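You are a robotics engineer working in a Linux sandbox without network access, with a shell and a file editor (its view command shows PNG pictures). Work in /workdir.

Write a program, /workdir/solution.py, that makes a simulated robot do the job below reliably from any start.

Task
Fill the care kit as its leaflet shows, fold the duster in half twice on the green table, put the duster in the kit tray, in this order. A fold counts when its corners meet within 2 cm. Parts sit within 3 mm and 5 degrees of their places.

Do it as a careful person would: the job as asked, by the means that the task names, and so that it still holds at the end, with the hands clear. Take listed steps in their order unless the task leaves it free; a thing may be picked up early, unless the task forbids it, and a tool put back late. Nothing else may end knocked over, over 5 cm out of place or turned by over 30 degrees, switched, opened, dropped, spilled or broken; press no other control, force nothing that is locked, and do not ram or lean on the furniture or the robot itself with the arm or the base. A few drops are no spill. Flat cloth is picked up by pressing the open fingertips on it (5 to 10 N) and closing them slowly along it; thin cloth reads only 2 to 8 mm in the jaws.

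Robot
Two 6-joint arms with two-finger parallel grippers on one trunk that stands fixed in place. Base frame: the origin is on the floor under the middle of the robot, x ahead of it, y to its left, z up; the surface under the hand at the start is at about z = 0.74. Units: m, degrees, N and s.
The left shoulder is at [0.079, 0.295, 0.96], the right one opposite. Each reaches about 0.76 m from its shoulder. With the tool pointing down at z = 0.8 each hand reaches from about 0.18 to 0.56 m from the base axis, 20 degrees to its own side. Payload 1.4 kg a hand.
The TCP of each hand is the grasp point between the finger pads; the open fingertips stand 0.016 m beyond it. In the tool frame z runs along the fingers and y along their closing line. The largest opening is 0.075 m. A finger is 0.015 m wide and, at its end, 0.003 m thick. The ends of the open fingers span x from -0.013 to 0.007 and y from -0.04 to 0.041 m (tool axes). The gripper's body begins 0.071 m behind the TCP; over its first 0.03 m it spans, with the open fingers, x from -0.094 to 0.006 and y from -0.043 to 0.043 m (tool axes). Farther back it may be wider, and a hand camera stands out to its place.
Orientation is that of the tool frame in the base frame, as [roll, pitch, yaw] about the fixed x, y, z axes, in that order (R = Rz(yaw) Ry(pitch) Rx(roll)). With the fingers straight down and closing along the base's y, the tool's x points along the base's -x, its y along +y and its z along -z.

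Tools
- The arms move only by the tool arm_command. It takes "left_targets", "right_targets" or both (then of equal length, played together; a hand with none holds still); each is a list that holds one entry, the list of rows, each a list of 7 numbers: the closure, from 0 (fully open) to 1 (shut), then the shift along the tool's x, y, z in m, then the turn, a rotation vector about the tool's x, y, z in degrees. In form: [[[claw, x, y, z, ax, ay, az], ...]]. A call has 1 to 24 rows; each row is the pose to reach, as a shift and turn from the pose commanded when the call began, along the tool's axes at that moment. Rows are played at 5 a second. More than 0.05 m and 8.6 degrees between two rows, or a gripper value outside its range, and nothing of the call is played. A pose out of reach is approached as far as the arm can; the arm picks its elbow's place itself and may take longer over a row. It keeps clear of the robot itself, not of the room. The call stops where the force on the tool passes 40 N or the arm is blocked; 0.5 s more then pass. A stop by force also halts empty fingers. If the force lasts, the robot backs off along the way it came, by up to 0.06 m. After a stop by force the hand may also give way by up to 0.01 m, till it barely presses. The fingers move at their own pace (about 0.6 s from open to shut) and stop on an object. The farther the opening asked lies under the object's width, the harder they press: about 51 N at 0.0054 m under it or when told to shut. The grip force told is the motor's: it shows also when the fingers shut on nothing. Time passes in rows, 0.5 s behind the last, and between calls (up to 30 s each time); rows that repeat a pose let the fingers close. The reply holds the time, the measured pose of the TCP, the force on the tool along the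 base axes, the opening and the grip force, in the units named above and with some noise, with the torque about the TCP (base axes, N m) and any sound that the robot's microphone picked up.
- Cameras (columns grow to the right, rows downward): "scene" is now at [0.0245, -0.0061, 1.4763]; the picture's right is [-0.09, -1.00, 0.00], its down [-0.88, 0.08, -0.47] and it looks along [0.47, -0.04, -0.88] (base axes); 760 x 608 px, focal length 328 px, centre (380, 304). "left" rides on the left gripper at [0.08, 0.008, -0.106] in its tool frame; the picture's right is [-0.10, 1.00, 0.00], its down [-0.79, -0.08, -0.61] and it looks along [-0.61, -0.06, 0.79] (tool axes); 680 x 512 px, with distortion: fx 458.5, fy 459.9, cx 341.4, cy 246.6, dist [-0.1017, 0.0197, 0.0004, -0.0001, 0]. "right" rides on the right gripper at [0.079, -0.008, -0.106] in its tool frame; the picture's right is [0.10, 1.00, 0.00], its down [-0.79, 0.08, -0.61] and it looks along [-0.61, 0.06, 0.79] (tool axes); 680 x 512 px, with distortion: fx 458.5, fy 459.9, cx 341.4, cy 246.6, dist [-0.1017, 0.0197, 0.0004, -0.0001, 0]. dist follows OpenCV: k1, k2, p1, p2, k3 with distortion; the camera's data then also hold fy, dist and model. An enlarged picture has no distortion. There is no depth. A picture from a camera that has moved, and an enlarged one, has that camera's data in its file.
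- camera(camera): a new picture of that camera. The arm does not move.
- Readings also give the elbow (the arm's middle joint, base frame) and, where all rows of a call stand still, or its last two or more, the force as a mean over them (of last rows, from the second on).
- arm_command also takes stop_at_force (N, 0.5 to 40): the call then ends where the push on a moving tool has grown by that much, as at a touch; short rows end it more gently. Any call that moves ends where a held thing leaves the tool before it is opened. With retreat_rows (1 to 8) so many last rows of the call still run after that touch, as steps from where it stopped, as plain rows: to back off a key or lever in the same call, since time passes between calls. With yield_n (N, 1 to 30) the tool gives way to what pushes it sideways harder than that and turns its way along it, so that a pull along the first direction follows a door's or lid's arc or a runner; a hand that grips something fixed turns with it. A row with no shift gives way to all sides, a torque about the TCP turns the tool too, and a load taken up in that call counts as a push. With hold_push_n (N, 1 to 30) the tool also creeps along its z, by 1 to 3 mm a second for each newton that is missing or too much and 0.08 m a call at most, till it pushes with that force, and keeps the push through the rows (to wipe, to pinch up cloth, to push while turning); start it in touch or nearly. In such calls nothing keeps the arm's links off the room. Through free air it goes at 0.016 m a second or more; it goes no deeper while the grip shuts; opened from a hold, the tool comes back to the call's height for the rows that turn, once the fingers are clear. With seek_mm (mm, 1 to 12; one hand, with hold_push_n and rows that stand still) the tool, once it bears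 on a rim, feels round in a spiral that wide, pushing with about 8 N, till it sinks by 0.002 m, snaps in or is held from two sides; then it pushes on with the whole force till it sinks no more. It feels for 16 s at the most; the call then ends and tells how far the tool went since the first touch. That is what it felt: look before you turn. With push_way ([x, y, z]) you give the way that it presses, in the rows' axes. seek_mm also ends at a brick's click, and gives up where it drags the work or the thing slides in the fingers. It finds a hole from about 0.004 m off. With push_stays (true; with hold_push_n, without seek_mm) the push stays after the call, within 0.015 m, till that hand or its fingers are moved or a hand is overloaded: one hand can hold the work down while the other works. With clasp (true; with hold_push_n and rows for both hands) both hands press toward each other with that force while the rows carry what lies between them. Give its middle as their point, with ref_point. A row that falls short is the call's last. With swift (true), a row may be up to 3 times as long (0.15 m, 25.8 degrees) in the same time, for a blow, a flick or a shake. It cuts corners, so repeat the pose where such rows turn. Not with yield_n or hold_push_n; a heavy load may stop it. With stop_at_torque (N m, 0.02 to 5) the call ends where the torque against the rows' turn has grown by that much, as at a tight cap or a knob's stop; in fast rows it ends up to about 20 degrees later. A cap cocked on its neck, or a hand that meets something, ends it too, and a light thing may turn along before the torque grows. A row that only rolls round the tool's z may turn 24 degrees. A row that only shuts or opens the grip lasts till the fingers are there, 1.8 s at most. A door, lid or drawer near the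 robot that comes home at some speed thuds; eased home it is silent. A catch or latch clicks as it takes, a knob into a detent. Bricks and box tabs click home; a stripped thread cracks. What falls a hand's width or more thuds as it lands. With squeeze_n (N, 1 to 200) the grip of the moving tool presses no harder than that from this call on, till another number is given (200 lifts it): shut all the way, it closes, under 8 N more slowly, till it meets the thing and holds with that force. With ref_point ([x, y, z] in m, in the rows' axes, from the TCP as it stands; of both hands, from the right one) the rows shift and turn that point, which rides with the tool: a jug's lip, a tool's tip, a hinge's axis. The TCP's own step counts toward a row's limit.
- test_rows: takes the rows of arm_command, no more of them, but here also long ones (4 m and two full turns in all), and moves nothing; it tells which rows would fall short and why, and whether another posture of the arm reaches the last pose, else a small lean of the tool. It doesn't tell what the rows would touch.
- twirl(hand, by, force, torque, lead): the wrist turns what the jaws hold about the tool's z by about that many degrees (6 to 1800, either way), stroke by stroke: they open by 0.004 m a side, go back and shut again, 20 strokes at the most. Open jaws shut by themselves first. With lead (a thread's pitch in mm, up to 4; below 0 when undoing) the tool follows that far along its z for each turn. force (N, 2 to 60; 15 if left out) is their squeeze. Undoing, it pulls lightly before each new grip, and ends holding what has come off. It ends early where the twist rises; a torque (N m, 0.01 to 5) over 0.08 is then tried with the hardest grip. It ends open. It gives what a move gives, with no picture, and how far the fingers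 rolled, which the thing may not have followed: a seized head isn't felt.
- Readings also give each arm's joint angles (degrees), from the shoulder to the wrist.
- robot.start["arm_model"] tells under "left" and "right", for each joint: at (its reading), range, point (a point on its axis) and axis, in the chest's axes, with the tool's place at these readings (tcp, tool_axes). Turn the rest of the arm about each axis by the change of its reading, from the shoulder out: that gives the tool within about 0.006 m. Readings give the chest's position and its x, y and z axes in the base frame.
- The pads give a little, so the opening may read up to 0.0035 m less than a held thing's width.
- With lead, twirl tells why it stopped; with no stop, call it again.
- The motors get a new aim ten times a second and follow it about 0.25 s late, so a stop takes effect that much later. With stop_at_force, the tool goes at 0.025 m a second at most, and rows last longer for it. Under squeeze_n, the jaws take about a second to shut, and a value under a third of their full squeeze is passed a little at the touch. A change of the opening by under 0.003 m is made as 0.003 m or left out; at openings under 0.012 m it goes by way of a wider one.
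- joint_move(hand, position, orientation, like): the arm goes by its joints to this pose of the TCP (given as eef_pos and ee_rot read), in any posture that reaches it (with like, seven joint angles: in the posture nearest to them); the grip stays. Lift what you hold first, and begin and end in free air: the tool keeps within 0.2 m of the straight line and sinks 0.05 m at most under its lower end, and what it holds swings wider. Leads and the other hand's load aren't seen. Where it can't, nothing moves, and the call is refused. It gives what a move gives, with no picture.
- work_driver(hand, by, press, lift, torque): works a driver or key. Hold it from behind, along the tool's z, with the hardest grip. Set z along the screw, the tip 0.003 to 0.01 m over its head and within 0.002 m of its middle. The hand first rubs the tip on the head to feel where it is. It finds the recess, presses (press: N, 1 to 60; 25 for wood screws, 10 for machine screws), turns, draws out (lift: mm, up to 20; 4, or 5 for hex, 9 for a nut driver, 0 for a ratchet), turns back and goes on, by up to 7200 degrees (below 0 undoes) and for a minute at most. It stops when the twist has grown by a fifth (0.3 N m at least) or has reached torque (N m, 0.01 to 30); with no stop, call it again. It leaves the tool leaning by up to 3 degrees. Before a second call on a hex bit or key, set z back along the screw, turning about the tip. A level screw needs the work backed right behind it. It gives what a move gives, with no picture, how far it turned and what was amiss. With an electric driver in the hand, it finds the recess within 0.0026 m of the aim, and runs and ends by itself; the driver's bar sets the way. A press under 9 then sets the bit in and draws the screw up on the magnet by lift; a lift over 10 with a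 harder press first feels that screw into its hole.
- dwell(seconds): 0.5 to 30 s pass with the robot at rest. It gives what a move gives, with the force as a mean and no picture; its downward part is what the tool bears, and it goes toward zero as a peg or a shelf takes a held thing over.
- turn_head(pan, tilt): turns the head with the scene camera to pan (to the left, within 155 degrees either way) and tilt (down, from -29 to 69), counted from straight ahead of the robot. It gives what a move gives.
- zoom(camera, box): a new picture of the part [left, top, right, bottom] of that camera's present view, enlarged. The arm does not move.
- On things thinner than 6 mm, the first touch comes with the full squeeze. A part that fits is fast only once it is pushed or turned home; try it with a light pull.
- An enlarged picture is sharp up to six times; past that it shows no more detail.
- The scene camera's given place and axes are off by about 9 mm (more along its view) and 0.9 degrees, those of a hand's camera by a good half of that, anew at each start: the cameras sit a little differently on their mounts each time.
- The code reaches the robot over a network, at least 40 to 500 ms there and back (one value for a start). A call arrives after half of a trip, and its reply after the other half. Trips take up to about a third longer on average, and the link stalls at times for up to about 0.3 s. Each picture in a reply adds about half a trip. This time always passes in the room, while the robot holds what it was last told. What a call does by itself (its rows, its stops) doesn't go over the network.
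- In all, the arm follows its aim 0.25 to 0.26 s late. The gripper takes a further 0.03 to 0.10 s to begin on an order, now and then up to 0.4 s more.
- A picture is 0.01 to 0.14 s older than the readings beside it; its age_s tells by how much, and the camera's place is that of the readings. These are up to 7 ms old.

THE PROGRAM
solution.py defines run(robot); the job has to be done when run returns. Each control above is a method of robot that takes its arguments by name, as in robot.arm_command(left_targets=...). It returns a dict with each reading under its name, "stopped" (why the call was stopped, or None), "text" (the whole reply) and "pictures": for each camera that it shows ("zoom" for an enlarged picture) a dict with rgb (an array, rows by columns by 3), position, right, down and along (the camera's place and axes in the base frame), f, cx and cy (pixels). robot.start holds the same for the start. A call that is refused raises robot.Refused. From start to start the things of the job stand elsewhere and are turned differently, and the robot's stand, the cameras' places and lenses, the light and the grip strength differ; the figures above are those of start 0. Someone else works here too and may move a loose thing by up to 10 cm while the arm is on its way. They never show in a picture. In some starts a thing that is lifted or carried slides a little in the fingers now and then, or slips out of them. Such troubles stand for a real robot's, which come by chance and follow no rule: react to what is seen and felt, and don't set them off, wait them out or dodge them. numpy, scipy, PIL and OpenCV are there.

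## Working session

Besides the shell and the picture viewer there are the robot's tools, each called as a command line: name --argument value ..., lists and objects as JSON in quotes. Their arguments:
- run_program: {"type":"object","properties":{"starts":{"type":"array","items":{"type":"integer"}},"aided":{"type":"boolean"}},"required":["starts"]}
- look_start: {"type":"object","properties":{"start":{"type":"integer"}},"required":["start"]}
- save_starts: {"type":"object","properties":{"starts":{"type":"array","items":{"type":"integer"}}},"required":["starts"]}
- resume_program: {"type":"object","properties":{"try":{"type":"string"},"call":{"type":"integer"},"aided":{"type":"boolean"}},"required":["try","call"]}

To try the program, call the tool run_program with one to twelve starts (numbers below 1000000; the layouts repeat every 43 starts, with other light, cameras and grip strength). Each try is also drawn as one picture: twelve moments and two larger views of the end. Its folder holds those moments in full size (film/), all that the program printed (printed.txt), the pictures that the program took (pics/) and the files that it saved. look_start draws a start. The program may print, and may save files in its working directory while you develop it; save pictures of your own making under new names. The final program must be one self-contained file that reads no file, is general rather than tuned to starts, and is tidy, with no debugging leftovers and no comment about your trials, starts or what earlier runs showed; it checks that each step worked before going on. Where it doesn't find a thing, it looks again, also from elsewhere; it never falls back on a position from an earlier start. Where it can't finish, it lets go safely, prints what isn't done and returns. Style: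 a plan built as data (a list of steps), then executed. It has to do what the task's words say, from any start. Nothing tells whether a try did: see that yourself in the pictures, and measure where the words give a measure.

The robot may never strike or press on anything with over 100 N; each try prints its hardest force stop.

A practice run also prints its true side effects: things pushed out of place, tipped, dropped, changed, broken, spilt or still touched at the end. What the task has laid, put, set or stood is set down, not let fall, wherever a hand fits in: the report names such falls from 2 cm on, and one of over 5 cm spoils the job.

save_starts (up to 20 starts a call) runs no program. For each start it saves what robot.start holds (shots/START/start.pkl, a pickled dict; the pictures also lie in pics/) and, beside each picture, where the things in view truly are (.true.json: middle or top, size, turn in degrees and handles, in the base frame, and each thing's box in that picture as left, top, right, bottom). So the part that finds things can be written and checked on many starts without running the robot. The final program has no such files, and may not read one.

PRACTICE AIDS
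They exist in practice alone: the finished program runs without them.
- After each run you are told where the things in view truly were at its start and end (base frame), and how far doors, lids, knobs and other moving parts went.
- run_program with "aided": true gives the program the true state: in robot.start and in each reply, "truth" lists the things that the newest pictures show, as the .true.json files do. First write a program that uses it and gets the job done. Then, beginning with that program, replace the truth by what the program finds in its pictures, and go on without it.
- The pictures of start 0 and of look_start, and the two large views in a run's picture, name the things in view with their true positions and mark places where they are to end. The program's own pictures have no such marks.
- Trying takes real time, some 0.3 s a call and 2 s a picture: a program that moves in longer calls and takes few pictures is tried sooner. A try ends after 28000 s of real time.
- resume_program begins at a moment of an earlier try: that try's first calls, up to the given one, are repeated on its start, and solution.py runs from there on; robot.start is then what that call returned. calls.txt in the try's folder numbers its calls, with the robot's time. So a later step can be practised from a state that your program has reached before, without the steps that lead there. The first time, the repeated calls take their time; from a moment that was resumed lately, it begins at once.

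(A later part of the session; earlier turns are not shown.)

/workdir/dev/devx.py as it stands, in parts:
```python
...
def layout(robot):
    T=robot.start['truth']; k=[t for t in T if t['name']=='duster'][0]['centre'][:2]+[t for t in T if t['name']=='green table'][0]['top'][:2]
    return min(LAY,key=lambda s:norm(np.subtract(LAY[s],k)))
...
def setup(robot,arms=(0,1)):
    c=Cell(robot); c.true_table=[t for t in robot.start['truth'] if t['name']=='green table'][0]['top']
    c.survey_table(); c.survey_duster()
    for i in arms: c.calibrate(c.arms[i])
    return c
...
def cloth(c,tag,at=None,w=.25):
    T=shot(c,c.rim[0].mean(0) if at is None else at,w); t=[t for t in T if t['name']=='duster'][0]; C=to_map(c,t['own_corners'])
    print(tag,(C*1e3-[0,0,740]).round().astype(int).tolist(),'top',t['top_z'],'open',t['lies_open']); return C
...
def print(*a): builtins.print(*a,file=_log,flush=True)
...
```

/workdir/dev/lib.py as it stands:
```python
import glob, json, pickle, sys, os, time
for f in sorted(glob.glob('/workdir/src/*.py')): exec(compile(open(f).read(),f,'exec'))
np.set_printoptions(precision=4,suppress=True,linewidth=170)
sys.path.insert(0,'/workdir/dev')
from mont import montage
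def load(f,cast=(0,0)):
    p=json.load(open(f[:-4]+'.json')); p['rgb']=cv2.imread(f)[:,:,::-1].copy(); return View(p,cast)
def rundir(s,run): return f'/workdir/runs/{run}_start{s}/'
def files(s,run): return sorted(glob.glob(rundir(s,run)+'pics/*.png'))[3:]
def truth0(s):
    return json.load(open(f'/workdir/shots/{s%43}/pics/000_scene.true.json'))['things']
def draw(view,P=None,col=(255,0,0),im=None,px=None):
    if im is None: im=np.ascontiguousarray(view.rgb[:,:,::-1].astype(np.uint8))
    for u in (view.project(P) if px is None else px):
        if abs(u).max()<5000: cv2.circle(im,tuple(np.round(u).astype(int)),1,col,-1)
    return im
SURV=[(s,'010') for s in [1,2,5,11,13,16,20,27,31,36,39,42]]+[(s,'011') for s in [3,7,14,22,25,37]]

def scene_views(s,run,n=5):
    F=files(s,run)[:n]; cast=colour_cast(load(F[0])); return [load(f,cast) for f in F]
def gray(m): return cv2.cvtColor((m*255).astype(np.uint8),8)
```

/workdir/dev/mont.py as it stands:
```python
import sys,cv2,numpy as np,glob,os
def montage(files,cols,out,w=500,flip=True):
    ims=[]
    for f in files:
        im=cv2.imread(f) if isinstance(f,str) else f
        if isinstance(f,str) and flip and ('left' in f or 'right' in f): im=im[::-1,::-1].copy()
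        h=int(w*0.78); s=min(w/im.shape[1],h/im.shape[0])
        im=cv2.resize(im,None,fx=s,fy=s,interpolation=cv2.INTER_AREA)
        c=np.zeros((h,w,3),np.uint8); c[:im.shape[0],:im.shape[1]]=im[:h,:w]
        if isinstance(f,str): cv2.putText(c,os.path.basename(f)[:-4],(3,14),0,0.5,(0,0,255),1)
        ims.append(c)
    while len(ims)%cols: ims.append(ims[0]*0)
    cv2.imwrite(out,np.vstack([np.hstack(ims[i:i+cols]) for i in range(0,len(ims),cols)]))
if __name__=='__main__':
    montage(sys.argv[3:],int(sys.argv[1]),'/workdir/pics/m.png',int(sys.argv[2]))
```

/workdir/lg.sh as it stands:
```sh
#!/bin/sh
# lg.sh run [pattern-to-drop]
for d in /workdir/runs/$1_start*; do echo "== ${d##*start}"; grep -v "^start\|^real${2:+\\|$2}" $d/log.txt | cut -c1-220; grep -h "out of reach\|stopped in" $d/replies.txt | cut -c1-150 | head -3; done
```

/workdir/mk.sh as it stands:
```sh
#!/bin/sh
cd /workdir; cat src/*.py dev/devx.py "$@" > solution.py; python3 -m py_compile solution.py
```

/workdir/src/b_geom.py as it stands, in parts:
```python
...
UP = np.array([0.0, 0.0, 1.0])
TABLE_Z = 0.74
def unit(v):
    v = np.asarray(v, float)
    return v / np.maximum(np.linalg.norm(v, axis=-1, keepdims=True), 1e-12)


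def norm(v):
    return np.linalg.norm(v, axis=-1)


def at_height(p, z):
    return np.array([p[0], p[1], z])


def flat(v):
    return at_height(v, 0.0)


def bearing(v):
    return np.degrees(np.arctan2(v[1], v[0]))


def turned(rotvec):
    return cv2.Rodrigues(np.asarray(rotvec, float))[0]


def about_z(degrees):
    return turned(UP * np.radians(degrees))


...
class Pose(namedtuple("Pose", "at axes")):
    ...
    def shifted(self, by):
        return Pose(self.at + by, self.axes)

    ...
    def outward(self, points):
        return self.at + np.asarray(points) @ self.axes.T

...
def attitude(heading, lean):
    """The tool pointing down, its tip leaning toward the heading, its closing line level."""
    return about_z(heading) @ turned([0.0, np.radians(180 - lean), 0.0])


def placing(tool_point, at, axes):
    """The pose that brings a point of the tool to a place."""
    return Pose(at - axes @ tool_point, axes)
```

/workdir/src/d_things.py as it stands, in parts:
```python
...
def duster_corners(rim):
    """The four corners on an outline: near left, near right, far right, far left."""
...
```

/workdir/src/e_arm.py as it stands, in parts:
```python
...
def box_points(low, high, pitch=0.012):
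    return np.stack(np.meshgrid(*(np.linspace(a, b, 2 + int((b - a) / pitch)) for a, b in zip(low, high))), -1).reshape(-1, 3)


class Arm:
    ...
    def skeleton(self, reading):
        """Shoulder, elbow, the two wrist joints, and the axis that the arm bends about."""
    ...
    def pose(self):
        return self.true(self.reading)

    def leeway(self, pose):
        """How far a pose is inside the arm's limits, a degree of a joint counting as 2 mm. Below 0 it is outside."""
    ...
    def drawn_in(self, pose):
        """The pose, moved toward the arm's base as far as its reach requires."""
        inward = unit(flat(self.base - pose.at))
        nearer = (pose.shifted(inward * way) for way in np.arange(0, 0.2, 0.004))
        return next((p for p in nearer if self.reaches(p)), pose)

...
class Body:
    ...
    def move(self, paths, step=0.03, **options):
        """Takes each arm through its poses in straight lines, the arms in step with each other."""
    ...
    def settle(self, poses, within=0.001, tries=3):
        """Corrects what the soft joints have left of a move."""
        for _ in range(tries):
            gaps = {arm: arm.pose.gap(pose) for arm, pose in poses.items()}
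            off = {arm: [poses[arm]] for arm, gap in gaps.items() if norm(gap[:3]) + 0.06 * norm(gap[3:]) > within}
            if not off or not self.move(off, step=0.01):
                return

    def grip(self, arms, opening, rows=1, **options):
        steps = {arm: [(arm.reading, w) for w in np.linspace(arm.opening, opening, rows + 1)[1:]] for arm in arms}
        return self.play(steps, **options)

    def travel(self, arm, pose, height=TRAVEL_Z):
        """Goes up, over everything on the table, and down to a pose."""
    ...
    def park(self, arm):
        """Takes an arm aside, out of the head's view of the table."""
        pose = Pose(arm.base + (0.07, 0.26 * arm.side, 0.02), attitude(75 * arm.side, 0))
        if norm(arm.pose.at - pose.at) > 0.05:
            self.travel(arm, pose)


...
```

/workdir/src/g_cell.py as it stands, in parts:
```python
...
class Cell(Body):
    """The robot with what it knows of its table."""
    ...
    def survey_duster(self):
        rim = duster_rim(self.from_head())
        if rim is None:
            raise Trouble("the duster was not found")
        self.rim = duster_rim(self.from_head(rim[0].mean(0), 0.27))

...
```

```bash
cd /workdir; cat > dev/xd.py <<'E'
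TIP=np.array([.005,0,.016])
def dirv(b): return about_z(b)[:,0]
def spread(C): return mm(max(norm(p-q) for p in C for q in C))
def ends(rim,M,u,band=.022):
    d=rim[0]-M; near=abs(d@np.cross(UP,u))<band; t=d@u
    return t[near&(t<0)].max(),t[near&(t>0)].min()
def tip_pose(at,heading,lean,way=UP,tilt=0):
    return placing(TIP,at,turned(np.cross(UP,way)*np.radians(tilt))@attitude(heading,lean))
CAM=box_points((.068,-.028,-.137),(.108,.028,-.097),.02); BODY=box_points((-.094,-.066,-.101),(.006,.066,-.071),.02)
def room(c,a,p):
    pts=p.outward(np.vstack([CAM,BODY])); return min(a.leeway(p),np.maximum(pts[:,0]-.165,pts[:,2]-.84).min()+.006,pts[:,2].min()-.74)
def fit(c,ats,heads,lean,way=UP,tilt=0,leans=range(-6,37,6),tilts=(0,-12,12,-24,24,-36)):
    best=None
    for cost,l,t in sorted((abs(l-lean)+1.5*abs(t),l,tilt+t) for l in leans for t in tilts if abs(tilt+t)<=40):
        P={a:tip_pose(ats[a],heads[a],l,way,t) for a in ats}; m=min(room(c,a,p) for a,p in P.items())
        if best is None or m>best[0]: best=m,P,(l,t,round(m*1e3))
        if m>.012: break
    return best[1],best[2]
def pinch(c,poses,w=.037,force=6,shut=0):
    c.grip(list(poses),w)
    for arm,p in poses.items(): c.travel(arm,p.shifted(-p.axes[:,2]*.04),height=.84)
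    low={a:p.shifted(UP*.009) for a,p in poses.items()}
    c.move({a:[p] for a,p in low.items()},step=.01); c.settle(low)
    way=np.mean([a.reading.axes.T@-UP for a in poses],0).tolist()
    c.grip(list(poses),w,6,hold_push_n=force,push_way=way); A=[mm(a.pose.outward(TIP)-p.outward(TIP)) for a,p in poses.items()]
    c.grip(list(poses),shut,int((w-shut)/.0033),hold_push_n=force,push_way=way)
    c.grip(list(poses),shut,2)
    print(' pressed',A,'w',[a.width for a in poses])
def follow(c,W,**k):
    return c.move({a:[P[a] for P in W] for a in W[0]},**k)
def let_go(c,arms,way,w=.014):
    c.grip(arms,w,3)
    c.move({a:[a.drawn_in(a.pose.shifted(-a.pose.axes[:,2]*d+way*e)) for d,e in((.012,.003),(.05,.006))] for a in arms},step=.008)
def clear(c,arms):
    if len(arms)>1:
        d=unit(flat(c.left.pose.at-c.right.pose.at))
        c.move({a:[a.drawn_in(a.pose.shifted(UP*.03+d*a.side*.03+[0,.05*a.side,0]))] for a in arms})
    for a in sorted(arms,key=lambda a:a.pose.at[0]): c.park(a)
def plan1(c,C,phi=25,inset=.03,tilt=0,z=.008,drag=.02):
    mid={c.left:(C[0]+C[3])/2,c.right:(C[1]+C[2])/2}; ey=unit(flat(mid[c.left]-mid[c.right])); M=at_height(C.mean(0),TABLE_Z)
    at={a:at_height(mid[a]-a.side*ey*inset,TABLE_Z) for a in c.arms}; half=norm(at[c.left]-at[c.right])/2
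    far=max(c.arms,key=lambda a:a.leeway(tip_pose(at[a],bearing(ey*a.side),0))+.008*a.side); a0=bearing(ey*far.side); phi*=far.side
    way=dirv(phi-90); S=np.array([max(.42,c.table[0]-.308+.165),.08 if far is c.left else max(0,c.table[1]+.04),TABLE_Z])
    end=S+way*.08+UP*z; top=end-way*(.17+drag)+UP*(.175-z)
    track=[(M,a0,0),(M+UP*.03,a0,0)]+[((M+UP*.175)*(1-k)+top*k,a0+(phi-a0)*j,0) for k,j in((.3,0),(.6,.33),(.85,.66),(1,1))]+[((top+end-way*drag)/2,phi,tilt/2),(end-way*drag+UP*drag*.3,phi,tilt),(end,phi,tilt)]
    W=[];I=[];lean=6
    for i,(m,h,t) in enumerate(track):
        P,info=fit(c,{a:m+dirv(h)*half*(1 if a is far else -1) for a in c.arms},{a:h for a in c.arms},lean,dirv(h-90),t,**({'tilts':(0,)} if i<2 else {})); W.append(P); I.append(info); lean=info[0]
    print('far',far.name,I); return W,way
def fold1(c,**k):
    C=cloth(c,'start'); W,way=plan1(c,C,**k)
    pinch(c,W[0]); follow(c,W[1:6],step=.02); print(' up',[a.width for a in c.arms],c.stopped); cloth(c,'f1 up')
    follow(c,W[6:],step=.012); cloth(c,'f1 laid'); let_go(c,c.arms,way); clear(c,c.arms)
    C=cloth(c,'fold1'); F=np.array([way,np.cross(UP,way)]); print('GAPS',mm(F@(C[0]-C[3])),mm(F@(C[1]-C[2]))); return C,way
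def strip_frame(c,way):
    c.survey_duster(); K=duster_corners(c.rim); K=K[np.argsort(K@way)]; op,cl=K[:2].mean(0),K[2:].mean(0)
    M=at_height((op+cl)/2,TABLE_Z); u=unit(flat(cl-op)); t0,t1=ends(c.rim,M,u)
    print('strip',mm([t0,t1,norm(K[0]-K[1]),norm(K[2]-K[3])]),'skew',round(bearing(u)-bearing(way))); return M,u,t0,t1
def fold2(c,C,way,w=.037,force=6,lean=30,io=.03,ic=.025,tilt=0,z=.01,drag=.02,sign=1,ex=.42,ey=0.,release=True):
    M,u,t0,t1=strip_frame(c,way); n=np.cross(UP,u); print(' truth mid off',mm([((C[0]+C[1])/2-M)@n,((C[2]+C[3])/2-M)@n]))
    at={c.right:M+u*(t1-ic),c.left:M+u*(t0+io)}; half=norm(at[c.left]-at[c.right])/2; M=(at[c.left]+at[c.right])/2; a0=bearing(u)
    way=np.array([sign,0,0.]); end=np.array([max(ex,c.table[0]-.308+.11)+.08*sign,ey,TABLE_Z+z]); top=end-way*(.17+drag)+UP*(.175-z)
    track=[(M,a0,0),(M+UP*.03,a0,0)]+[((M+UP*.175)*(1-k)+top*k,a0+(-90-a0)*j,0) for k,j in((.3,0),(1,1))]+[((top+end-way*drag)/2,-90,tilt/2),(end-way*drag+UP*drag*.3,-90,tilt),(end,-90,tilt)]
    W=[];I=[]
    for i,(m,h,t) in enumerate(track):
        P,info=fit(c,{a:m-dirv(h)*half*a.side for a in c.arms},{c.left:h,c.right:h+180},lean,dirv(h+90)*sign,t,leans=(lean,),**({'tilts':(0,)} if i<2 else {})); W.append(P); I.append(info[1:])
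    print(' plan',I); pinch(c,W[0],w,force); D=cloth(c,'pinched')
    print(' gath',mm([[abs((D[i]-C[i])@n) for i in(0,1)],[abs((D[i]-C[i])@n) for i in(3,2)]]))
    follow(c,W[1:4],step=.02); print(' up',[a.width for a in c.arms],c.stopped,spread(cloth(c,'f2 up')))
    follow(c,W[4:],step=.012); C=cloth(c,'f2 laid'); print(' laid',spread(C))
    if release:
        let_go(c,c.arms,way,.018); clear(c,c.arms); C=cloth(c,'fold2',end-way*.08,.18); print('SPREAD',spread(C),mm((C-C.mean(0))[:,:2]))
    return C,way
E
cat > dev/x9.py <<'E'
def experiment(robot):
    s=layout(robot); c=setup(robot)
    t1,w,f,t2={0:(0,.037,6,0),8:(30,.037,10,30),7:(30,.075,6,30),28:(0,.075,10,0),30:(20,.05,8,30),26:(36,.037,6,36)}[s]
    C,way=fold1(c,tilt=t1); fold2(c,C,way,w,f,tilt=t2)
E
cat > dev/t25.py <<'E'
exec(open('/workdir/dev/lib.py').read()); exec(open('/workdir/dev/xd.py').read())
def mm(v): return (np.asarray(v)*1e3).round(1).tolist()
class R: start=pickle.load(open('shots/0/start.pkl','rb'))
c=Cell(R)
for a in c.arms: a.aim=lambda p:p
def parts(a,P):
    s,e,p,w,ac=a.skeleton(P); ax=np.cross(ac,unit(w-p)); ax*=np.sign(ax@(w-a.base))
    seg=lambda u,v:np.linspace(u,v,12)
    S=[(seg(s,e),.045),(seg(e,p),.045),(seg(p,w),.035),(seg(w,w+ax*.06),.03),(seg(w,P.outward([-.044,0,-.1])),.035),(P.outward(BODY),0),(P.outward(CAM),0)]
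    return np.vstack([x for x,r in S]),np.concatenate([[r]*len(x) for x,r in S])
def gap(P):
    (p,r),(q,s)=(parts(a,P[a]) for a in c.arms); return round((norm(p[:,None]-q)-r[:,None]-s).min()*1e3)
for s in range(43):
    T=truth0(s); C=np.array([t for t in T if t['name']=='duster'][0]['own_corners']); c.table=[t for t in T if t['name']=='green table'][0]['top']
    print(s,end=' '); W,way=plan1(c,C,tilt=30); print('     gap',[gap(P) for P in W])
E
python3 dev/t25.py | sed 's/[(),]/ /g; s/  */ /g' | paste - - | cut -c1-190
```

```text
0 far left [ 6 0 20 6 0 20 6 0 26 6 0 32 6 0 26 12 0 24 24 15.0 25 24 -6 14 24 -6 18 ]	 gap [60 60 60 49 46 29 57 57 57]
1 far left [ 6 0 16 6 0 16 12 0 18 12 0 28 12 0 33 12 0 15 30 15.0 26 36 6 17 36 -6 26 ]	 gap [59 59 55 55 55 21 70 89 89]
2 far left [ 6 0 45 6 0 45 12 0 25 12 0 43 12 0 44 12 0 24 24 15.0 25 24 -6 14 24 -6 18 ]	 gap [60 60 56 56 56 29 56 56 56]
3 far left [ 6 0 12 6 0 12 6 -12 20 6 0 18 6 0 18 12 0 15 30 15.0 26 36 6 17 36 -6 26 ]	 gap [60 60 60 51 46 21 71 89 89]
4 far left [ 6 0 32 6 0 29 18 0 23 18 0 46 18 0 54 18 0 43 24 15.0 25 24 -6 14 24 -6 18 ]	 gap [60 60 51 51 51 37 57 57 57]
5 far left [ 6 0 13 6 0 13 12 0 15 12 0 33 12 0 35 12 0 16 30 15.0 25 36 6 17 36 -6 26 ]	 gap [60 60 56 56 56 21 71 90 90]
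6 far left [ 6 0 20 6 0 20 6 -12 25 12 0 34 12 0 36 12 0 16 30 15.0 25 36 6 17 36 -6 26 ]	 gap [60 60 60 56 56 21 71 90 90]
7 far right [ 6 0 27 6 0 27 6 0 17 6 12 43 6 24 24 36 24 18 36 15.0 20 -6 30 13 -6 18 20 ]	 gap [60 60 60 56 47 89 89 35 31]
8 far left [ 6 0 23 6 0 23 6 0 26 6 0 32 6 0 26 12 0 24 24 15.0 25 24 -6 14 24 -6 18 ]	 gap [60 60 60 49 46 29 57 57 57]
9 far left [ 30 0 20 30 0 17 30 -12 24 30 0 45 30 0 71 30 0 76 30 15.0 26 36 6 17 36 -6 26 ]	 gap [71 71 71 71 71 47 71 90 90]
10 far left [ 6 0 22 6 0 19 6 -12 27 12 0 33 12 0 35 12 0 16 30 15.0 26 36 6 17 36 -6 26 ]	 gap [60 60 60 56 56 21 71 90 90]
11 far right [ 6 0 33 6 0 29 6 12 21 6 12 27 12 24 15 36 24 1 36 15.0 24 0 18 19 0 18 13 ]	 gap [60 60 60 58 56 90 90 37 38]
12 far left [ 6 0 25 6 0 25 6 0 20 6 0 25 6 0 19 12 0 15 30 15.0 26 36 6 17 36 -6 26 ]	 gap [60 60 60 49 46 21 71 90 90]
13 far left [ 6 0 15 12 0 28 24 0 26 24 0 46 24 0 61 24 0 55 30 15.0 26 36 6 17 36 -6 26 ]	 gap [60 55 56 56 56 39 70 89 89]
14 far left [ 30 0 12 36 0 9 30 -12 17 30 0 30 30 0 51 30 0 52 30 3.0 18 36 -6 13 36 -6 -2 ]	 gap [70 89 70 70 70 35 65 86 85]
15 far left [ 6 0 25 6 0 25 18 0 13 18 0 35 18 0 47 18 0 35 30 15.0 26 36 6 17 36 -6 26 ]	 gap [59 59 50 50 50 30 70 89 89]
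16 far left [ 6 0 33 6 0 33 6 0 22 6 0 29 6 0 24 12 0 24 24 15.0 25 24 -6 14 24 -6 18 ]	 gap [60 60 60 48 46 29 56 56 56]
17 far left [ 12 0 12 18 0 17 18 -12 22 18 0 20 18 0 21 24 0 29 30 3.0 18 36 -6 13 36 -6 -2 ]	 gap [55 50 50 50 50 25 65 86 85]
18 far left [ 6 0 19 6 0 19 18 0 13 18 0 32 18 0 45 18 0 35 30 15.0 26 36 6 17 36 -6 26 ]	 gap [60 60 50 50 50 30 70 89 89]
19 far right [ 6 0 32 6 0 32 6 0 19 6 12 36 6 24 19 36 24 18 36 15.0 20 -6 30 13 -6 18 20 ]	 gap [60 60 60 54 46 89 89 35 31]
20 far left [ 0 0 14 0 0 14 0 0 17 0 0 15 6 0 27 12 0 24 24 15.0 25 24 -6 14 24 -6 18 ]	 gap [61 61 55 34 46 29 56 56 56]
21 far left [ 6 0 45 6 0 45 12 0 20 12 0 42 12 0 44 12 0 24 24 15.0 25 24 -6 14 24 -6 18 ]	 gap [60 60 56 56 56 29 56 56 56]
22 far left [ 6 0 27 6 0 27 6 0 27 6 0 31 6 0 25 12 0 24 24 15.0 25 24 -6 14 24 -6 18 ]	 gap [60 60 60 48 46 29 56 56 56]
23 far right [ 6 0 38 6 0 38 6 12 26 6 24 60 18 24 13 36 24 1 36 15.0 24 0 18 19 0 18 13 ]	 gap [60 60 60 56 51 90 90 37 38]
24 far left [ 6 0 17 6 0 17 6 0 15 6 0 25 6 0 20 12 0 15 30 15.0 26 36 6 17 36 -6 26 ]	 gap [60 60 60 50 46 21 71 89 89]
25 far left [ 6 0 17 6 0 17 6 0 13 6 0 25 6 0 20 12 0 15 30 15.0 26 36 6 17 36 -6 26 ]	 gap [59 59 59 49 46 21 70 89 89]
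26 far left [ 6 0 16 6 0 16 6 0 31 6 0 35 6 0 28 12 0 24 24 15.0 25 24 -6 14 24 -6 18 ]	 gap [60 60 60 48 46 29 56 56 56]
27 far right [ 6 0 46 6 0 46 6 0 18 6 12 32 12 24 16 36 24 1 36 15.0 24 0 18 19 0 18 13 ]	 gap [60 60 60 55 56 89 89 37 38]
28 far right [ 6 0 28 6 0 28 -6 0 19 -6 24 62 18 24 18 36 24 6 36 15.0 20 -6 30 13 -6 18 20 ]	 gap [60 60 47 27 51 89 89 34 30]
29 far left [ 18 0 11 18 0 11 18 -12 17 24 0 16 24 0 31 24 0 29 30 3.0 18 36 -6 13 36 -6 -2 ]	 gap [50 50 50 56 56 25 65 86 85]
30 far left [ 6 0 24 6 0 24 12 0 19 12 0 39 12 0 42 12 0 24 24 15.0 25 24 -6 14 24 -6 18 ]	 gap [60 60 56 56 56 29 57 57 57]
31 far left [ 6 0 13 6 0 13 6 0 22 6 0 27 6 0 20 12 0 15 30 15.0 26 36 6 17 36 -6 26 ]	 gap [60 60 60 49 46 21 70 89 89]
32 far left [ 24 0 12 30 0 12 30 -12 14 30 0 27 30 0 50 30 0 52 30 3.0 18 36 -6 13 36 -6 -2 ]	 gap [57 71 71 71 71 35 65 87 85]
33 far right [ 6 0 24 6 0 21 6 12 29 6 24 24 36 24 -7 36 24 -38 36 15.0 22 24 30 16 18 30 14 ]	 gap [60 60 60 57 90 90 90 57 51]
34 far left [ 6 0 18 6 0 14 6 -12 26 12 0 31 12 0 34 12 0 15 30 15.0 26 36 6 17 36 -6 26 ]	 gap [60 60 60 56 56 21 71 90 90]
35 far left [ 6 0 13 6 0 10 6 -12 18 12 0 12 18 0 19 24 0 30 30 3.0 18 36 -6 13 36 -6 -2 ]	 gap [59 59 59 55 50 25 65 86 85]
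36 far left [ 6 0 26 6 0 23 6 -12 31 12 0 31 12 0 34 12 0 15 30 15.0 26 36 6 17 36 -6 26 ]	 gap [59 59 59 55 55 21 70 89 89]
37 far left [ 12 0 21 12 0 17 24 0 13 24 0 42 24 0 59 24 0 55 30 15.0 26 36 6 17 36 -6 26 ]	 gap [55 55 56 56 56 39 70 89 89]
38 far left [ 6 0 35 6 0 33 18 0 20 18 0 36 18 0 47 18 0 35 30 15.0 26 36 6 17 36 -6 26 ]	 gap [60 60 51 51 51 30 70 89 89]
39 far left [ 24 0 21 24 0 18 24 -12 22 24 0 40 24 0 59 24 0 55 30 15.0 26 36 6 17 36 -6 26 ]	 gap [56 56 56 56 56 39 71 89 89]
40 far right [ 6 0 28 6 0 28 6 0 19 6 12 45 6 24 25 36 24 18 36 15.0 20 -6 30 13 -6 18 20 ]	 gap [60 60 60 55 47 89 89 35 31]
41 far left [ 6 0 39 6 0 39 12 0 17 12 0 34 12 0 35 12 0 15 30 15.0 26 36 6 17 36 -6 26 ]	 gap [60 60 55 55 55 21 70 89 89]
42 far left [ 24 0 16 24 0 13 24 -12 30 24 0 28 24 0 36 24 0 29 30 3.0 18 36 -6 13 36 -6 -2 ]	 gap [56 56 56 56 56 25 65 87 85]
```

```bash
cd /workdir; python3 - <<'E'
s=open('dev/xd.py').read()
s=s.replace("def plan1(c,C,phi=25,inset=.03","def plan1(c,C,phi=20,inset=.035").replace("+.008*a.side)","+.02*a.side)")
s=s.replace("max(.42,c.table[0]-.308+.165),.08 if","max(.41,c.table[0]-.308+.155),.11 if")
open('dev/xd.py','w').write(s)
E
cat > dev/x9.py <<'E'
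def experiment(robot):
    s=layout(robot); c=setup(robot)
    t1,w,f,t2={0:(0,.037,6,0),8:(20,.037,10,30),2:(20,.075,6,30),4:(0,.075,10,0),30:(0,.05,8,30),26:(0,.037,6,36)}[s]
    C,way=fold1(c,tilt=t1); fold2(c,C,way,w,f,tilt=t2)
E
./mk.sh dev/xd.py dev/x9.py
```

```text
(no output)
```

run_program --starts '[0,8,2,4,30,26]' --aided true

```text
start 0: the program ran to its end; ended at 167 s after 109 calls; force stops 0; side effects: none; picture: runs/020_start0/film.png
truly, at the start (base frame, m): polish tin middle [0.356, 0.335, 0.755], turned 120.0 degrees; oil bottle middle [0.445, 0.283, 0.779], turned 68.0 degrees; buffing brush middle [0.637, 0.288, 0.759], turned 42.0 degrees; filler stick middle [0.701, 0.227, 0.765], turned -64.0 degrees; filler stick middle [0.264, 0.264, 0.765], turned -78.0 degrees; duster middle [0.423, 0.032, 0.74], its own corners [[0.253, 0.196, 0.741], [0.262, -0.128, 0.741], [0.585, -0.125, 0.741], [0.576, 0.198, 0.741]], 100% lying open; green table top [0.535, -0.02, 0.74], turned -90.0 degrees; kit tray top [0.389, -0.286, 0.745], turned -90.0 degrees; kit tray middle [0.43, -0.286, 0.753], turned -90.0 degrees
truly, at the end (base frame, m): polish tin middle [0.356, 0.335, 0.755], turned 120.0 degrees; oil bottle middle [0.445, 0.283, 0.779], turned 68.0 degrees; buffing brush middle [0.637, 0.288, 0.759], turned 42.0 degrees; filler stick middle [0.701, 0.227, 0.765], turned -64.0 degrees; filler stick middle [0.264, 0.264, 0.765], turned -78.0 degrees; duster middle [0.425, 0.081, 0.743], its own corners [[0.56, 0.209, 0.741], [0.264, 0.119, 0.741], [0.254, 0.108, 0.741], [0.567, 0.154, 0.741]], 50% lying open; green table top [0.535, -0.02, 0.74], turned -90.0 degrees; kit tray top [0.389, -0.286, 0.745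], turned -90.0 degrees

start 8: the program ran to its end; ended at 192 s after 110 calls; force stops 0; side effects: none; picture: runs/020_start8/film.png
truly, at the start (base frame, m): polish tin middle [0.301, 0.248, 0.755], turned 179.0 degrees; oil bottle middle [0.621, 0.328, 0.779], turned 78.0 degrees; buffing brush middle [0.386, 0.275, 0.759], turned 40.0 degrees; filler stick middle [0.478, 0.333, 0.765], turned -32.0 degrees; filler stick middle [0.456, 0.285, 0.765], turned -167.0 degrees; duster middle [0.434, 0.024, 0.74], its own corners [[0.269, 0.193, 0.741], [0.268, -0.131, 0.741], [0.591, -0.137, 0.741], [0.592, 0.186, 0.741]], 100% lying open; green table top [0.535, -0.02, 0.74], turned -90.0 degrees; kit tray top [0.389, -0.286, 0.745], turned -90.0 degrees; kit tray middle [0.43, -0.286, 0.753], turned -90.0 degrees
truly, at the end (base frame, m): polish tin middle [0.301, 0.248, 0.755], turned 179.0 degrees; oil bottle middle [0.621, 0.328, 0.779], turned 78.0 degrees; buffing brush middle [0.386, 0.275, 0.759], turned 40.0 degrees; filler stick middle [0.478, 0.333, 0.765], turned -32.0 degrees; filler stick middle [0.456, 0.285, 0.765], turned -167.0 degrees; duster middle [0.418, 0.095, 0.742], its own corners [[0.54, 0.232, 0.741], [0.249, 0.122, 0.741], [0.243, 0.097, 0.741], [0.527, 0.189, 0.741]], 53% lying open; green table top [0.535, -0.02, 0.74], turned -90.0 degrees; kit tray top [0.389, -0.286, 0.745], turned -90.0 degrees

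start 2: the program ran to its end; ended at 182 s after 109 calls; force stops 0; side effects: none; picture: runs/020_start2/film.png
truly, at the start (base frame, m): polish tin middle [0.441, 0.38, 0.755], turned 18.0 degrees; oil bottle middle [0.636, 0.302, 0.779], turned -23.0 degrees; buffing brush middle [0.573, 0.366, 0.759], turned -178.0 degrees; filler stick middle [0.32, 0.346, 0.765], turned -75.0 degrees; filler stick middle [0.449, 0.474, 0.765], turned 100.0 degrees; duster middle [0.413, 0.119, 0.74], its own corners [[0.24, 0.28, 0.741], [0.255, -0.043, 0.741], [0.578, -0.035, 0.741], [0.563, 0.288, 0.741]], 100% lying open; green table top [0.535, 0.08, 0.74], turned -90.0 degrees; kit tray top [0.389, -0.186, 0.745], turned -90.0 degrees; kit tray middle [0.43, -0.186, 0.753], turned -90.0 degrees
truly, at the end (base frame, m): polish tin middle [0.441, 0.38, 0.755], turned 18.0 degrees; oil bottle middle [0.636, 0.302, 0.779], turned -23.0 degrees; buffing brush middle [0.573, 0.366, 0.759], turned -178.0 degrees; filler stick middle [0.32, 0.346, 0.765], turned -75.0 degrees; filler stick middle [0.449, 0.474, 0.765], turned 100.0 degrees; duster middle [0.411, 0.091, 0.742], its own corners [[0.546, 0.223, 0.741], [0.241, 0.117, 0.741], [0.236, 0.096, 0.741], [0.531, 0.214, 0.741]], 53% lying open; green table top [0.535, 0.08, 0.74], turned -90.0 degrees; kit tray top [0.389, -0.186, 0.745], turned -90.0 degrees

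start 4: the program ran to its end; ended at 197 s after 96 calls; force stops 0; side effects: none; picture: runs/020_start4/film.png
truly, at the start (base frame, m): polish tin middle [0.417, 0.444, 0.755], turned 34.0 degrees; oil bottle middle [0.301, 0.33, 0.779], turned -107.0 degrees; buffing brush middle [0.411, 0.363, 0.759], turned 69.0 degrees; filler stick middle [0.333, 0.482, 0.765], turned 144.0 degrees; filler stick middle [0.715, 0.346, 0.765], turned -50.0 degrees; duster middle [0.439, 0.134, 0.74], its own corners [[0.262, 0.292, 0.741], [0.283, -0.031, 0.741], [0.605, -0.017, 0.741], [0.585, 0.306, 0.741]], 100% lying open; green table top [0.535, 0.08, 0.74], turned -90.0 degrees; kit tray top [0.389, -0.186, 0.745], turned -90.0 degrees; kit tray middle [0.43, -0.186, 0.753], turned -90.0 degrees
truly, at the end (base frame, m): polish tin middle [0.417, 0.444, 0.755], turned 34.0 degrees; oil bottle middle [0.301, 0.33, 0.779], turned -107.0 degrees; buffing brush middle [0.411, 0.363, 0.759], turned 69.0 degrees; filler stick middle [0.333, 0.482, 0.765], turned 144.0 degrees; filler stick middle [0.715, 0.346, 0.765], turned -50.0 degrees; duster middle [0.48, -0.05, 0.759], its own corners [[0.437, 0.076, 0.741], [0.397, -0.024, 0.741], [0.43, -0.029, 0.741], [0.442, 0.047, 0.741]], 30% lying open; green table top [0.535, 0.08, 0.74], turned -90.0 degrees; kit tray top [0.39, -0.187, 0.745], turned -90.0 degrees

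start 30: the program ran to its end; ended at 193 s after 110 calls; force stops 0; side effects: none; picture: runs/020_start30/film.png
truly, at the start (base frame, m): polish tin middle [0.379, 0.441, 0.755], turned -51.0 degrees; oil bottle middle [0.397, 0.304, 0.779], turned 178.0 degrees; buffing brush middle [0.605, 0.307, 0.759], turned 144.0 degrees; filler stick middle [0.347, 0.27, 0.765], turned -53.0 degrees; filler stick middle [0.492, 0.451, 0.765], turned -105.0 degrees; duster middle [0.452, 0.068, 0.74], its own corners [[0.27, 0.22, 0.741], [0.301, -0.102, 0.741], [0.623, -0.078, 0.741], [0.592, 0.244, 0.741]], 100% lying open; green table top [0.535, 0.03, 0.74], turned -90.0 degrees; kit tray top [0.389, -0.236, 0.745], turned -90.0 degrees; kit tray middle [0.43, -0.236, 0.753], turned -90.0 degrees
truly, at the end (base frame, m): polish tin middle [0.379, 0.441, 0.755], turned -51.0 degrees; oil bottle middle [0.397, 0.304, 0.779], turned 178.0 degrees; buffing brush middle [0.605, 0.307, 0.759], turned 144.0 degrees; filler stick middle [0.347, 0.27, 0.765], turned -53.0 degrees; filler stick middle [0.492, 0.451, 0.765], turned -105.0 degrees; duster middle [0.42, 0.092, 0.742], its own corners [[0.555, 0.223, 0.741], [0.25, 0.118, 0.741], [0.243, 0.105, 0.741], [0.546, 0.212, 0.741]], 53% lying open; green table top [0.535, 0.03, 0.74], turned -90.0 degrees; kit tray top [0.389, -0.236, 0.745], turned -90.0 degrees

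start 26: the program ran to its end; ended at 226 s after 110 calls; force stops 0; side effects: none; picture: runs/020_start26/film.png
truly, at the start (base frame, m): polish tin middle [0.307, 0.231, 0.755], turned -177.0 degrees; oil bottle middle [0.482, 0.204, 0.779], turned -85.0 degrees; buffing brush middle [0.605, 0.262, 0.759], turned 98.0 degrees; filler stick middle [0.368, 0.268, 0.765], turned -46.0 degrees; filler stick middle [0.535, 0.211, 0.765], turned -162.0 degrees; duster middle [0.427, -0.013, 0.74], its own corners [[0.267, 0.161, 0.741], [0.256, -0.162, 0.741], [0.579, -0.18, 0.741], [0.59, 0.143, 0.741]], 100% lying open; green table top [0.535, -0.07, 0.74], turned -90.0 degrees; kit tray top [0.389, -0.336, 0.745], turned -90.0 degrees; kit tray middle [0.43, -0.336, 0.753], turned -90.0 degrees
truly, at the end (base frame, m): polish tin middle [0.307, 0.231, 0.755], turned -177.0 degrees; oil bottle middle [0.481, 0.204, 0.779], turned -85.0 degrees; buffing brush middle [0.605, 0.262, 0.759], turned 98.0 degrees; filler stick middle [0.368, 0.268, 0.765], turned -46.0 degrees; filler stick middle [0.535, 0.211, 0.765], turned -162.0 degrees; duster middle [0.412, 0.089, 0.742], its own corners [[0.548, 0.203, 0.77], [0.24, 0.115, 0.741], [0.237, 0.093, 0.741], [0.524, 0.209, 0.741]], 52% lying open; green table top [0.535, -0.07, 0.74], turned -90.0 degrees; kit tray top [0.389, -0.336, 0.745], turned -90.0 degrees
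```

```bash
cd /workdir; ./lg.sh 020 'f1 \|f2 \|pinched\|^fold'
```

```text
== 0
far left [(6, 0, 18), (6, 0, 19), (6, 0, 33), (6, 0, 33), (6, 0, 15), (24, 0, 23), (24, 0.0, 59), (18, 0, 14), (12, -12, 19)]
 pressed [[-0.3, 0.9, 0.5], [0.5, 0.1, -1.7]] w [0.0018, 0.0018]
 up [0.0018, 0.0018] None
GAPS [-54.3, 11.3] [-7.1, 13.0]
strip [-76.5, 76.3, 320.6, 313.2] skew -4
 truth mid off [5.7, -4.1]
 plan [(0, 46), (0, 73), (0, 61), (0, 85), (0.0, 103), (0, 62), (0, 55)]
 pressed [[-2.0, 8.2, 12.5], [-152.3, -395.4, 157.4]] w [0.0, 0.0]
 gath [[0.0, 0.0], [0.0, 0.0]]
 up [0.0, 0.0] None 322.2
 laid 322.2
SPREAD 322.2 [[147.7, 64.0], [-146.7, -31.0], [-156.6, -42.2], [155.6, 9.2]]
stopped in row 6 (left hand): the held thing left the tool; the commanded pose is now the measured one
right hand out of reach, approached as far as the arm can: row 1 (row 1: the arm would meet the other arm; short by 0.003 m and 1.0 degrees)
right hand out of reach, approached as far as the arm can: row 12 (row 12: joint 6 at its end (1 is at the shoulder); short by 0.012 m and 2.0 degrees
== 2
far left [(6, 0, 45), (6, 0, 45), (12, 0, 23), (12, 0, 38), (12, 0, 25), (24, 0, 20), (24, 10.0, 53), (18, -4, 12), (18, -4, 15)]
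 pressed [[-0.6, 0.3, -0.3], [0.3, 0.1, -0.8]] w [0.0022, 0.0015]
 up [0.0019, 0.0015] None
GAPS [-3.3, 17.2] [-18.0, 11.9]
strip [-75.8, 79.3, 322.4, 316.3] skew -3
 truth mid off [-1.0, -15.0]
 plan [(0, 46), (0, 65), (0, 53), (0, 84), (15.0, 59), (6, 56), (6, 38)]
 pressed [[-1.2, 7.4, 14.0], [-153.2, -390.8, 158.1]] w [0.0, 0.0]
 gath [[0.0, 0.0], [0.0, 0.0]]
 up [0.0, 0.0] None 335.0
 laid 335.0
SPREAD 335.0 [[157.6, 60.3], [-147.6, -45.3], [-152.6, -66.3], [142.6, 51.3]]
right hand out of reach, approached as far as the arm can: row 12 (row 12: joint 6 at its end (1 is at the shoulder); short by 0.008 m and 2.0 degrees
right hand out of reach, approached as far as the arm can: row 1 (row 1: joint 6 at its end (1 is at the shoulder); short by 0.03 m and 8.0 degrees)
right hand out of reach, approached as far as the arm can: row 1 (row 1: joint 6 at its end (1 is at the shoulder); short by 0.01 m and 2.0 degrees)
== 26
far left [(6, 0, 16), (6, 0, 17), (6, 0, 30), (6, 0, 29), (12, 0, 33), (24, 0, 15), (24, 0.0, 59), (18, 0, 14), (12, -12, 21)]
 pressed [[1.5, 2.4, -1.2], [-0.1, -0.5, -1.3]] w [0.0018, 0.0016]
 up [0.0018, 0.0016] None
GAPS [13.6, 20.6] [-19.8, 10.1]
strip [-81.5, 75.3, 330.5, 320.7] skew -3
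 truth mid off [-6.2, -21.5]
 plan [(0, 46), (0, 57), (0, 48), (0, 83), (18.0, 48), (12, 31), (12, 12)]
 pressed [[-0.9, 7.4, 13.8], [-158.0, -397.1, 158.5]] w [0.0, 0.0]
 gath [[0.0, 0.0], [0.0, 0.0]]
 up [0.0, 0.0] None 331.2
 laid 331.2
SPREAD 331.2 [[160.2, 49.7], [-146.8, -41.6], [-149.6, -63.6], [136.2, 55.5]]
right hand out of reach, approached as far as the arm can: row 12 (row 12: joint 6 at its end (1 is at the shoulder); short by 0.017 m and 4.0 degrees
right hand out of reach, approached as far as the arm can: row 1 (row 1: joint 6 at its end (1 is at the shoulder); short by 0.03 m and 8.0 degrees)
right hand out of reach, approached as far as the arm can: row 1 (row 1: joint 6 at its end (1 is at the shoulder); short by 0.01 m and 2.0 degrees)
== 30
far left [(6, 0, 18), (6, 0, 18), (18, 0, 17), (18, 0, 51), (18, 0, 44), (24, 0, 14), (24, 0.0, 59), (18, 0, 14), (18, 0, 17)]
 pressed [[-0.3, -0.1, 3.0], [1.5, 1.3, -0.4]] w [0.0019, 0.0019]
 up [0.0019, 0.0019] None
GAPS [-7.3, 12.2] [-9.9, 11.0]
strip [-77.6, 80.4, 331.4, 313.7] skew 0
 truth mid off [3.8, -7.8]
 plan [(0, 42), (0, 39), (0, 31), (0, 84), (15.0, 58), (6, 50), (6, 32)]
 pressed [[-3.1, 7.8, 11.1], [-157.9, -397.3, 156.6]] w [0.0, 0.0]
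 gath [[0.0, 0.0], [0.0, 0.0]]
 up [0.0, 0.0] None 333.6
 laid 333.6
SPREAD 333.6 [[156.1, 59.5], [-148.2, -47.4], [-155.1, -60.5], [147.2, 48.4]]
right hand out of reach, approached as far as the arm can: row 12 (row 12: joint 6 at its end (1 is at the shoulder); short by 0.015 m and 3.0 degrees
right hand out of reach, approached as far as the arm can: row 1 (row 1: joint 6 at its end (1 is at the shoulder); short by 0.029 m and 8.0 degrees)
right hand out of reach, approached as far as the arm can: row 1 (row 1: joint 6 at its end (1 is at the shoulder); short by 0.01 m and 2.0 degrees)
== 4
far left [(6, 0, 18), (6, 0, 15), (12, -12, 29), (12, 0, 15), (18, 0, 30), (24, 0, 14), (24, 0.0, 36), (12, -24, 10), (12, -24, 12)]
 pressed [[0.9, -0.0, -2.7], [-0.9, -1.9, -4.2]] w [0.0, 0.0018]
 up [0.0, 0.0018] None
GAPS [-132.0, -163.8] [-13.3, 1.4]
strip [-81.6, 87.1, 180.2, 198.1] skew -7
 truth mid off [-88.6, 1.0]
 plan [(0, 46), (0, 76), (0, 59), (0, 68), (0.0, 82), (0, 35), (0, 20)]
 pressed [[-0.1, 2.2, 4.4], [0.4, 4.5, 2.5]] w [0.0117, 0.0131]
 gath [[0.0, 8.1], [16.4, 12.0]]
 up [0.0115, 0.013] None 131.7
 laid 119.1
SPREAD 107.7 [[9.6, 58.7], [-28.9, -41.9], [4.2, -46.4], [15.1, 29.7]]
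right hand out of reach, approached as far as the arm can: row 23 (row 23: the arm would meet the other arm; short by 0.007 m and 3.0 degrees)
== 8
far left [(6, 0, 15), (6, 0, 15), (12, 0, 24), (12, 0, 35), (12, 0, 19), (30, 0, 26), (30, 10.0, 38), (18, -4, 12), (18, -4, 15)]
 pressed [[1.7, -0.0, -0.5], [0.8, 1.0, -1.5]] w [0.0018, 0.0018]
 up [0.0018, 0.0018] None
GAPS [-34.9, 26.8] [-20.5, 10.8]
strip [-76.3, 81.2, 315.8, 320.7] skew -2
 truth mid off [-4.9, -22.7]
 plan [(0, 39), (0, 36), (0, 29), (0, 81), (15.0, 53), (6, 43), (6, 25)]
 pressed [[0.5, 8.9, 8.8], [-160.4, -402.7, 153.2]] w [0.0, 0.0]
 gath [[4.4, 3.8], [4.7, 0.3]]
 up [0.0, 0.0] None 326.2
 laid 326.2
SPREAD 326.2 [[150.6, 71.2], [-141.0, -37.2], [-147.1, -62.2], [137.4, 28.3]]
right hand out of reach, approached as far as the arm can: row 12 (row 12: joint 6 at its end (1 is at the shoulder); short by 0.022 m and 5.0 degrees
right hand out of reach, approached as far as the arm can: row 1 (row 1: joint 6 at its end (1 is at the shoulder); short by 0.029 m and 8.0 degrees)
right hand out of reach, approached as far as the arm can: row 1 (row 1: joint 6 at its end (1 is at the shoulder); short by 0.01 m and 2.0 degrees)
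```

```bash
cd /workdir; for s in 0 8 30; do grep "^f1\|^start\|^fold1" runs/020_start$s/log.txt; done; F=""; for s in 0 8 30; do F="$F $(ls runs/020_start$s/pics/*zoom.png | sed -n '9,11p')"; done; python3 dev/mont.py 3 500 $F
```

```text
start [[247, 201, 1], [262, -123, 1], [585, -115, 1], [570, 208, 1]] top 0.743 open 1.0
f1 up [[516, 273, 30], [255, 181, 35], [246, 173, 32], [490, 247, 37]] top 0.94 open 0.15
f1 laid [[554, 217, 1], [263, 128, 1], [250, 114, 1], [560, 162, 1]] top 0.767 open 0.46
fold1 [[554, 219, 1], [260, 124, 1], [250, 113, 1], [562, 164, 1]] top 0.759 open 0.5
start [[267, 185, 1], [264, -139, 1], [587, -147, 1], [590, 176, 1]] top 0.743 open 1.0
f1 up [[510, 309, 46], [258, 155, 35], [259, 142, 33], [490, 305, 44]] top 0.938 open 0.17
f1 laid [[545, 223, 1], [245, 115, 1], [241, 88, 1], [531, 181, 1]] top 0.771 open 0.48
fold1 [[543, 222, 1], [243, 111, 1], [240, 88, 1], [530, 180, 1]] top 0.757 open 0.53
start [[263, 217, 1], [296, -105, 1], [618, -79, 1], [585, 243, 1]] top 0.743 open 1.0
f1 up [[530, 272, 36], [232, 175, 36], [225, 142, 41], [516, 267, 33]] top 0.936 open 0.1
f1 laid [[548, 224, 1], [246, 113, 1], [238, 101, 1], [539, 211, 1]] top 0.768 open 0.49
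fold1 [[548, 222, 1], [244, 115, 1], [237, 102, 1], [539, 210, 1]] top 0.765 open 0.53
```

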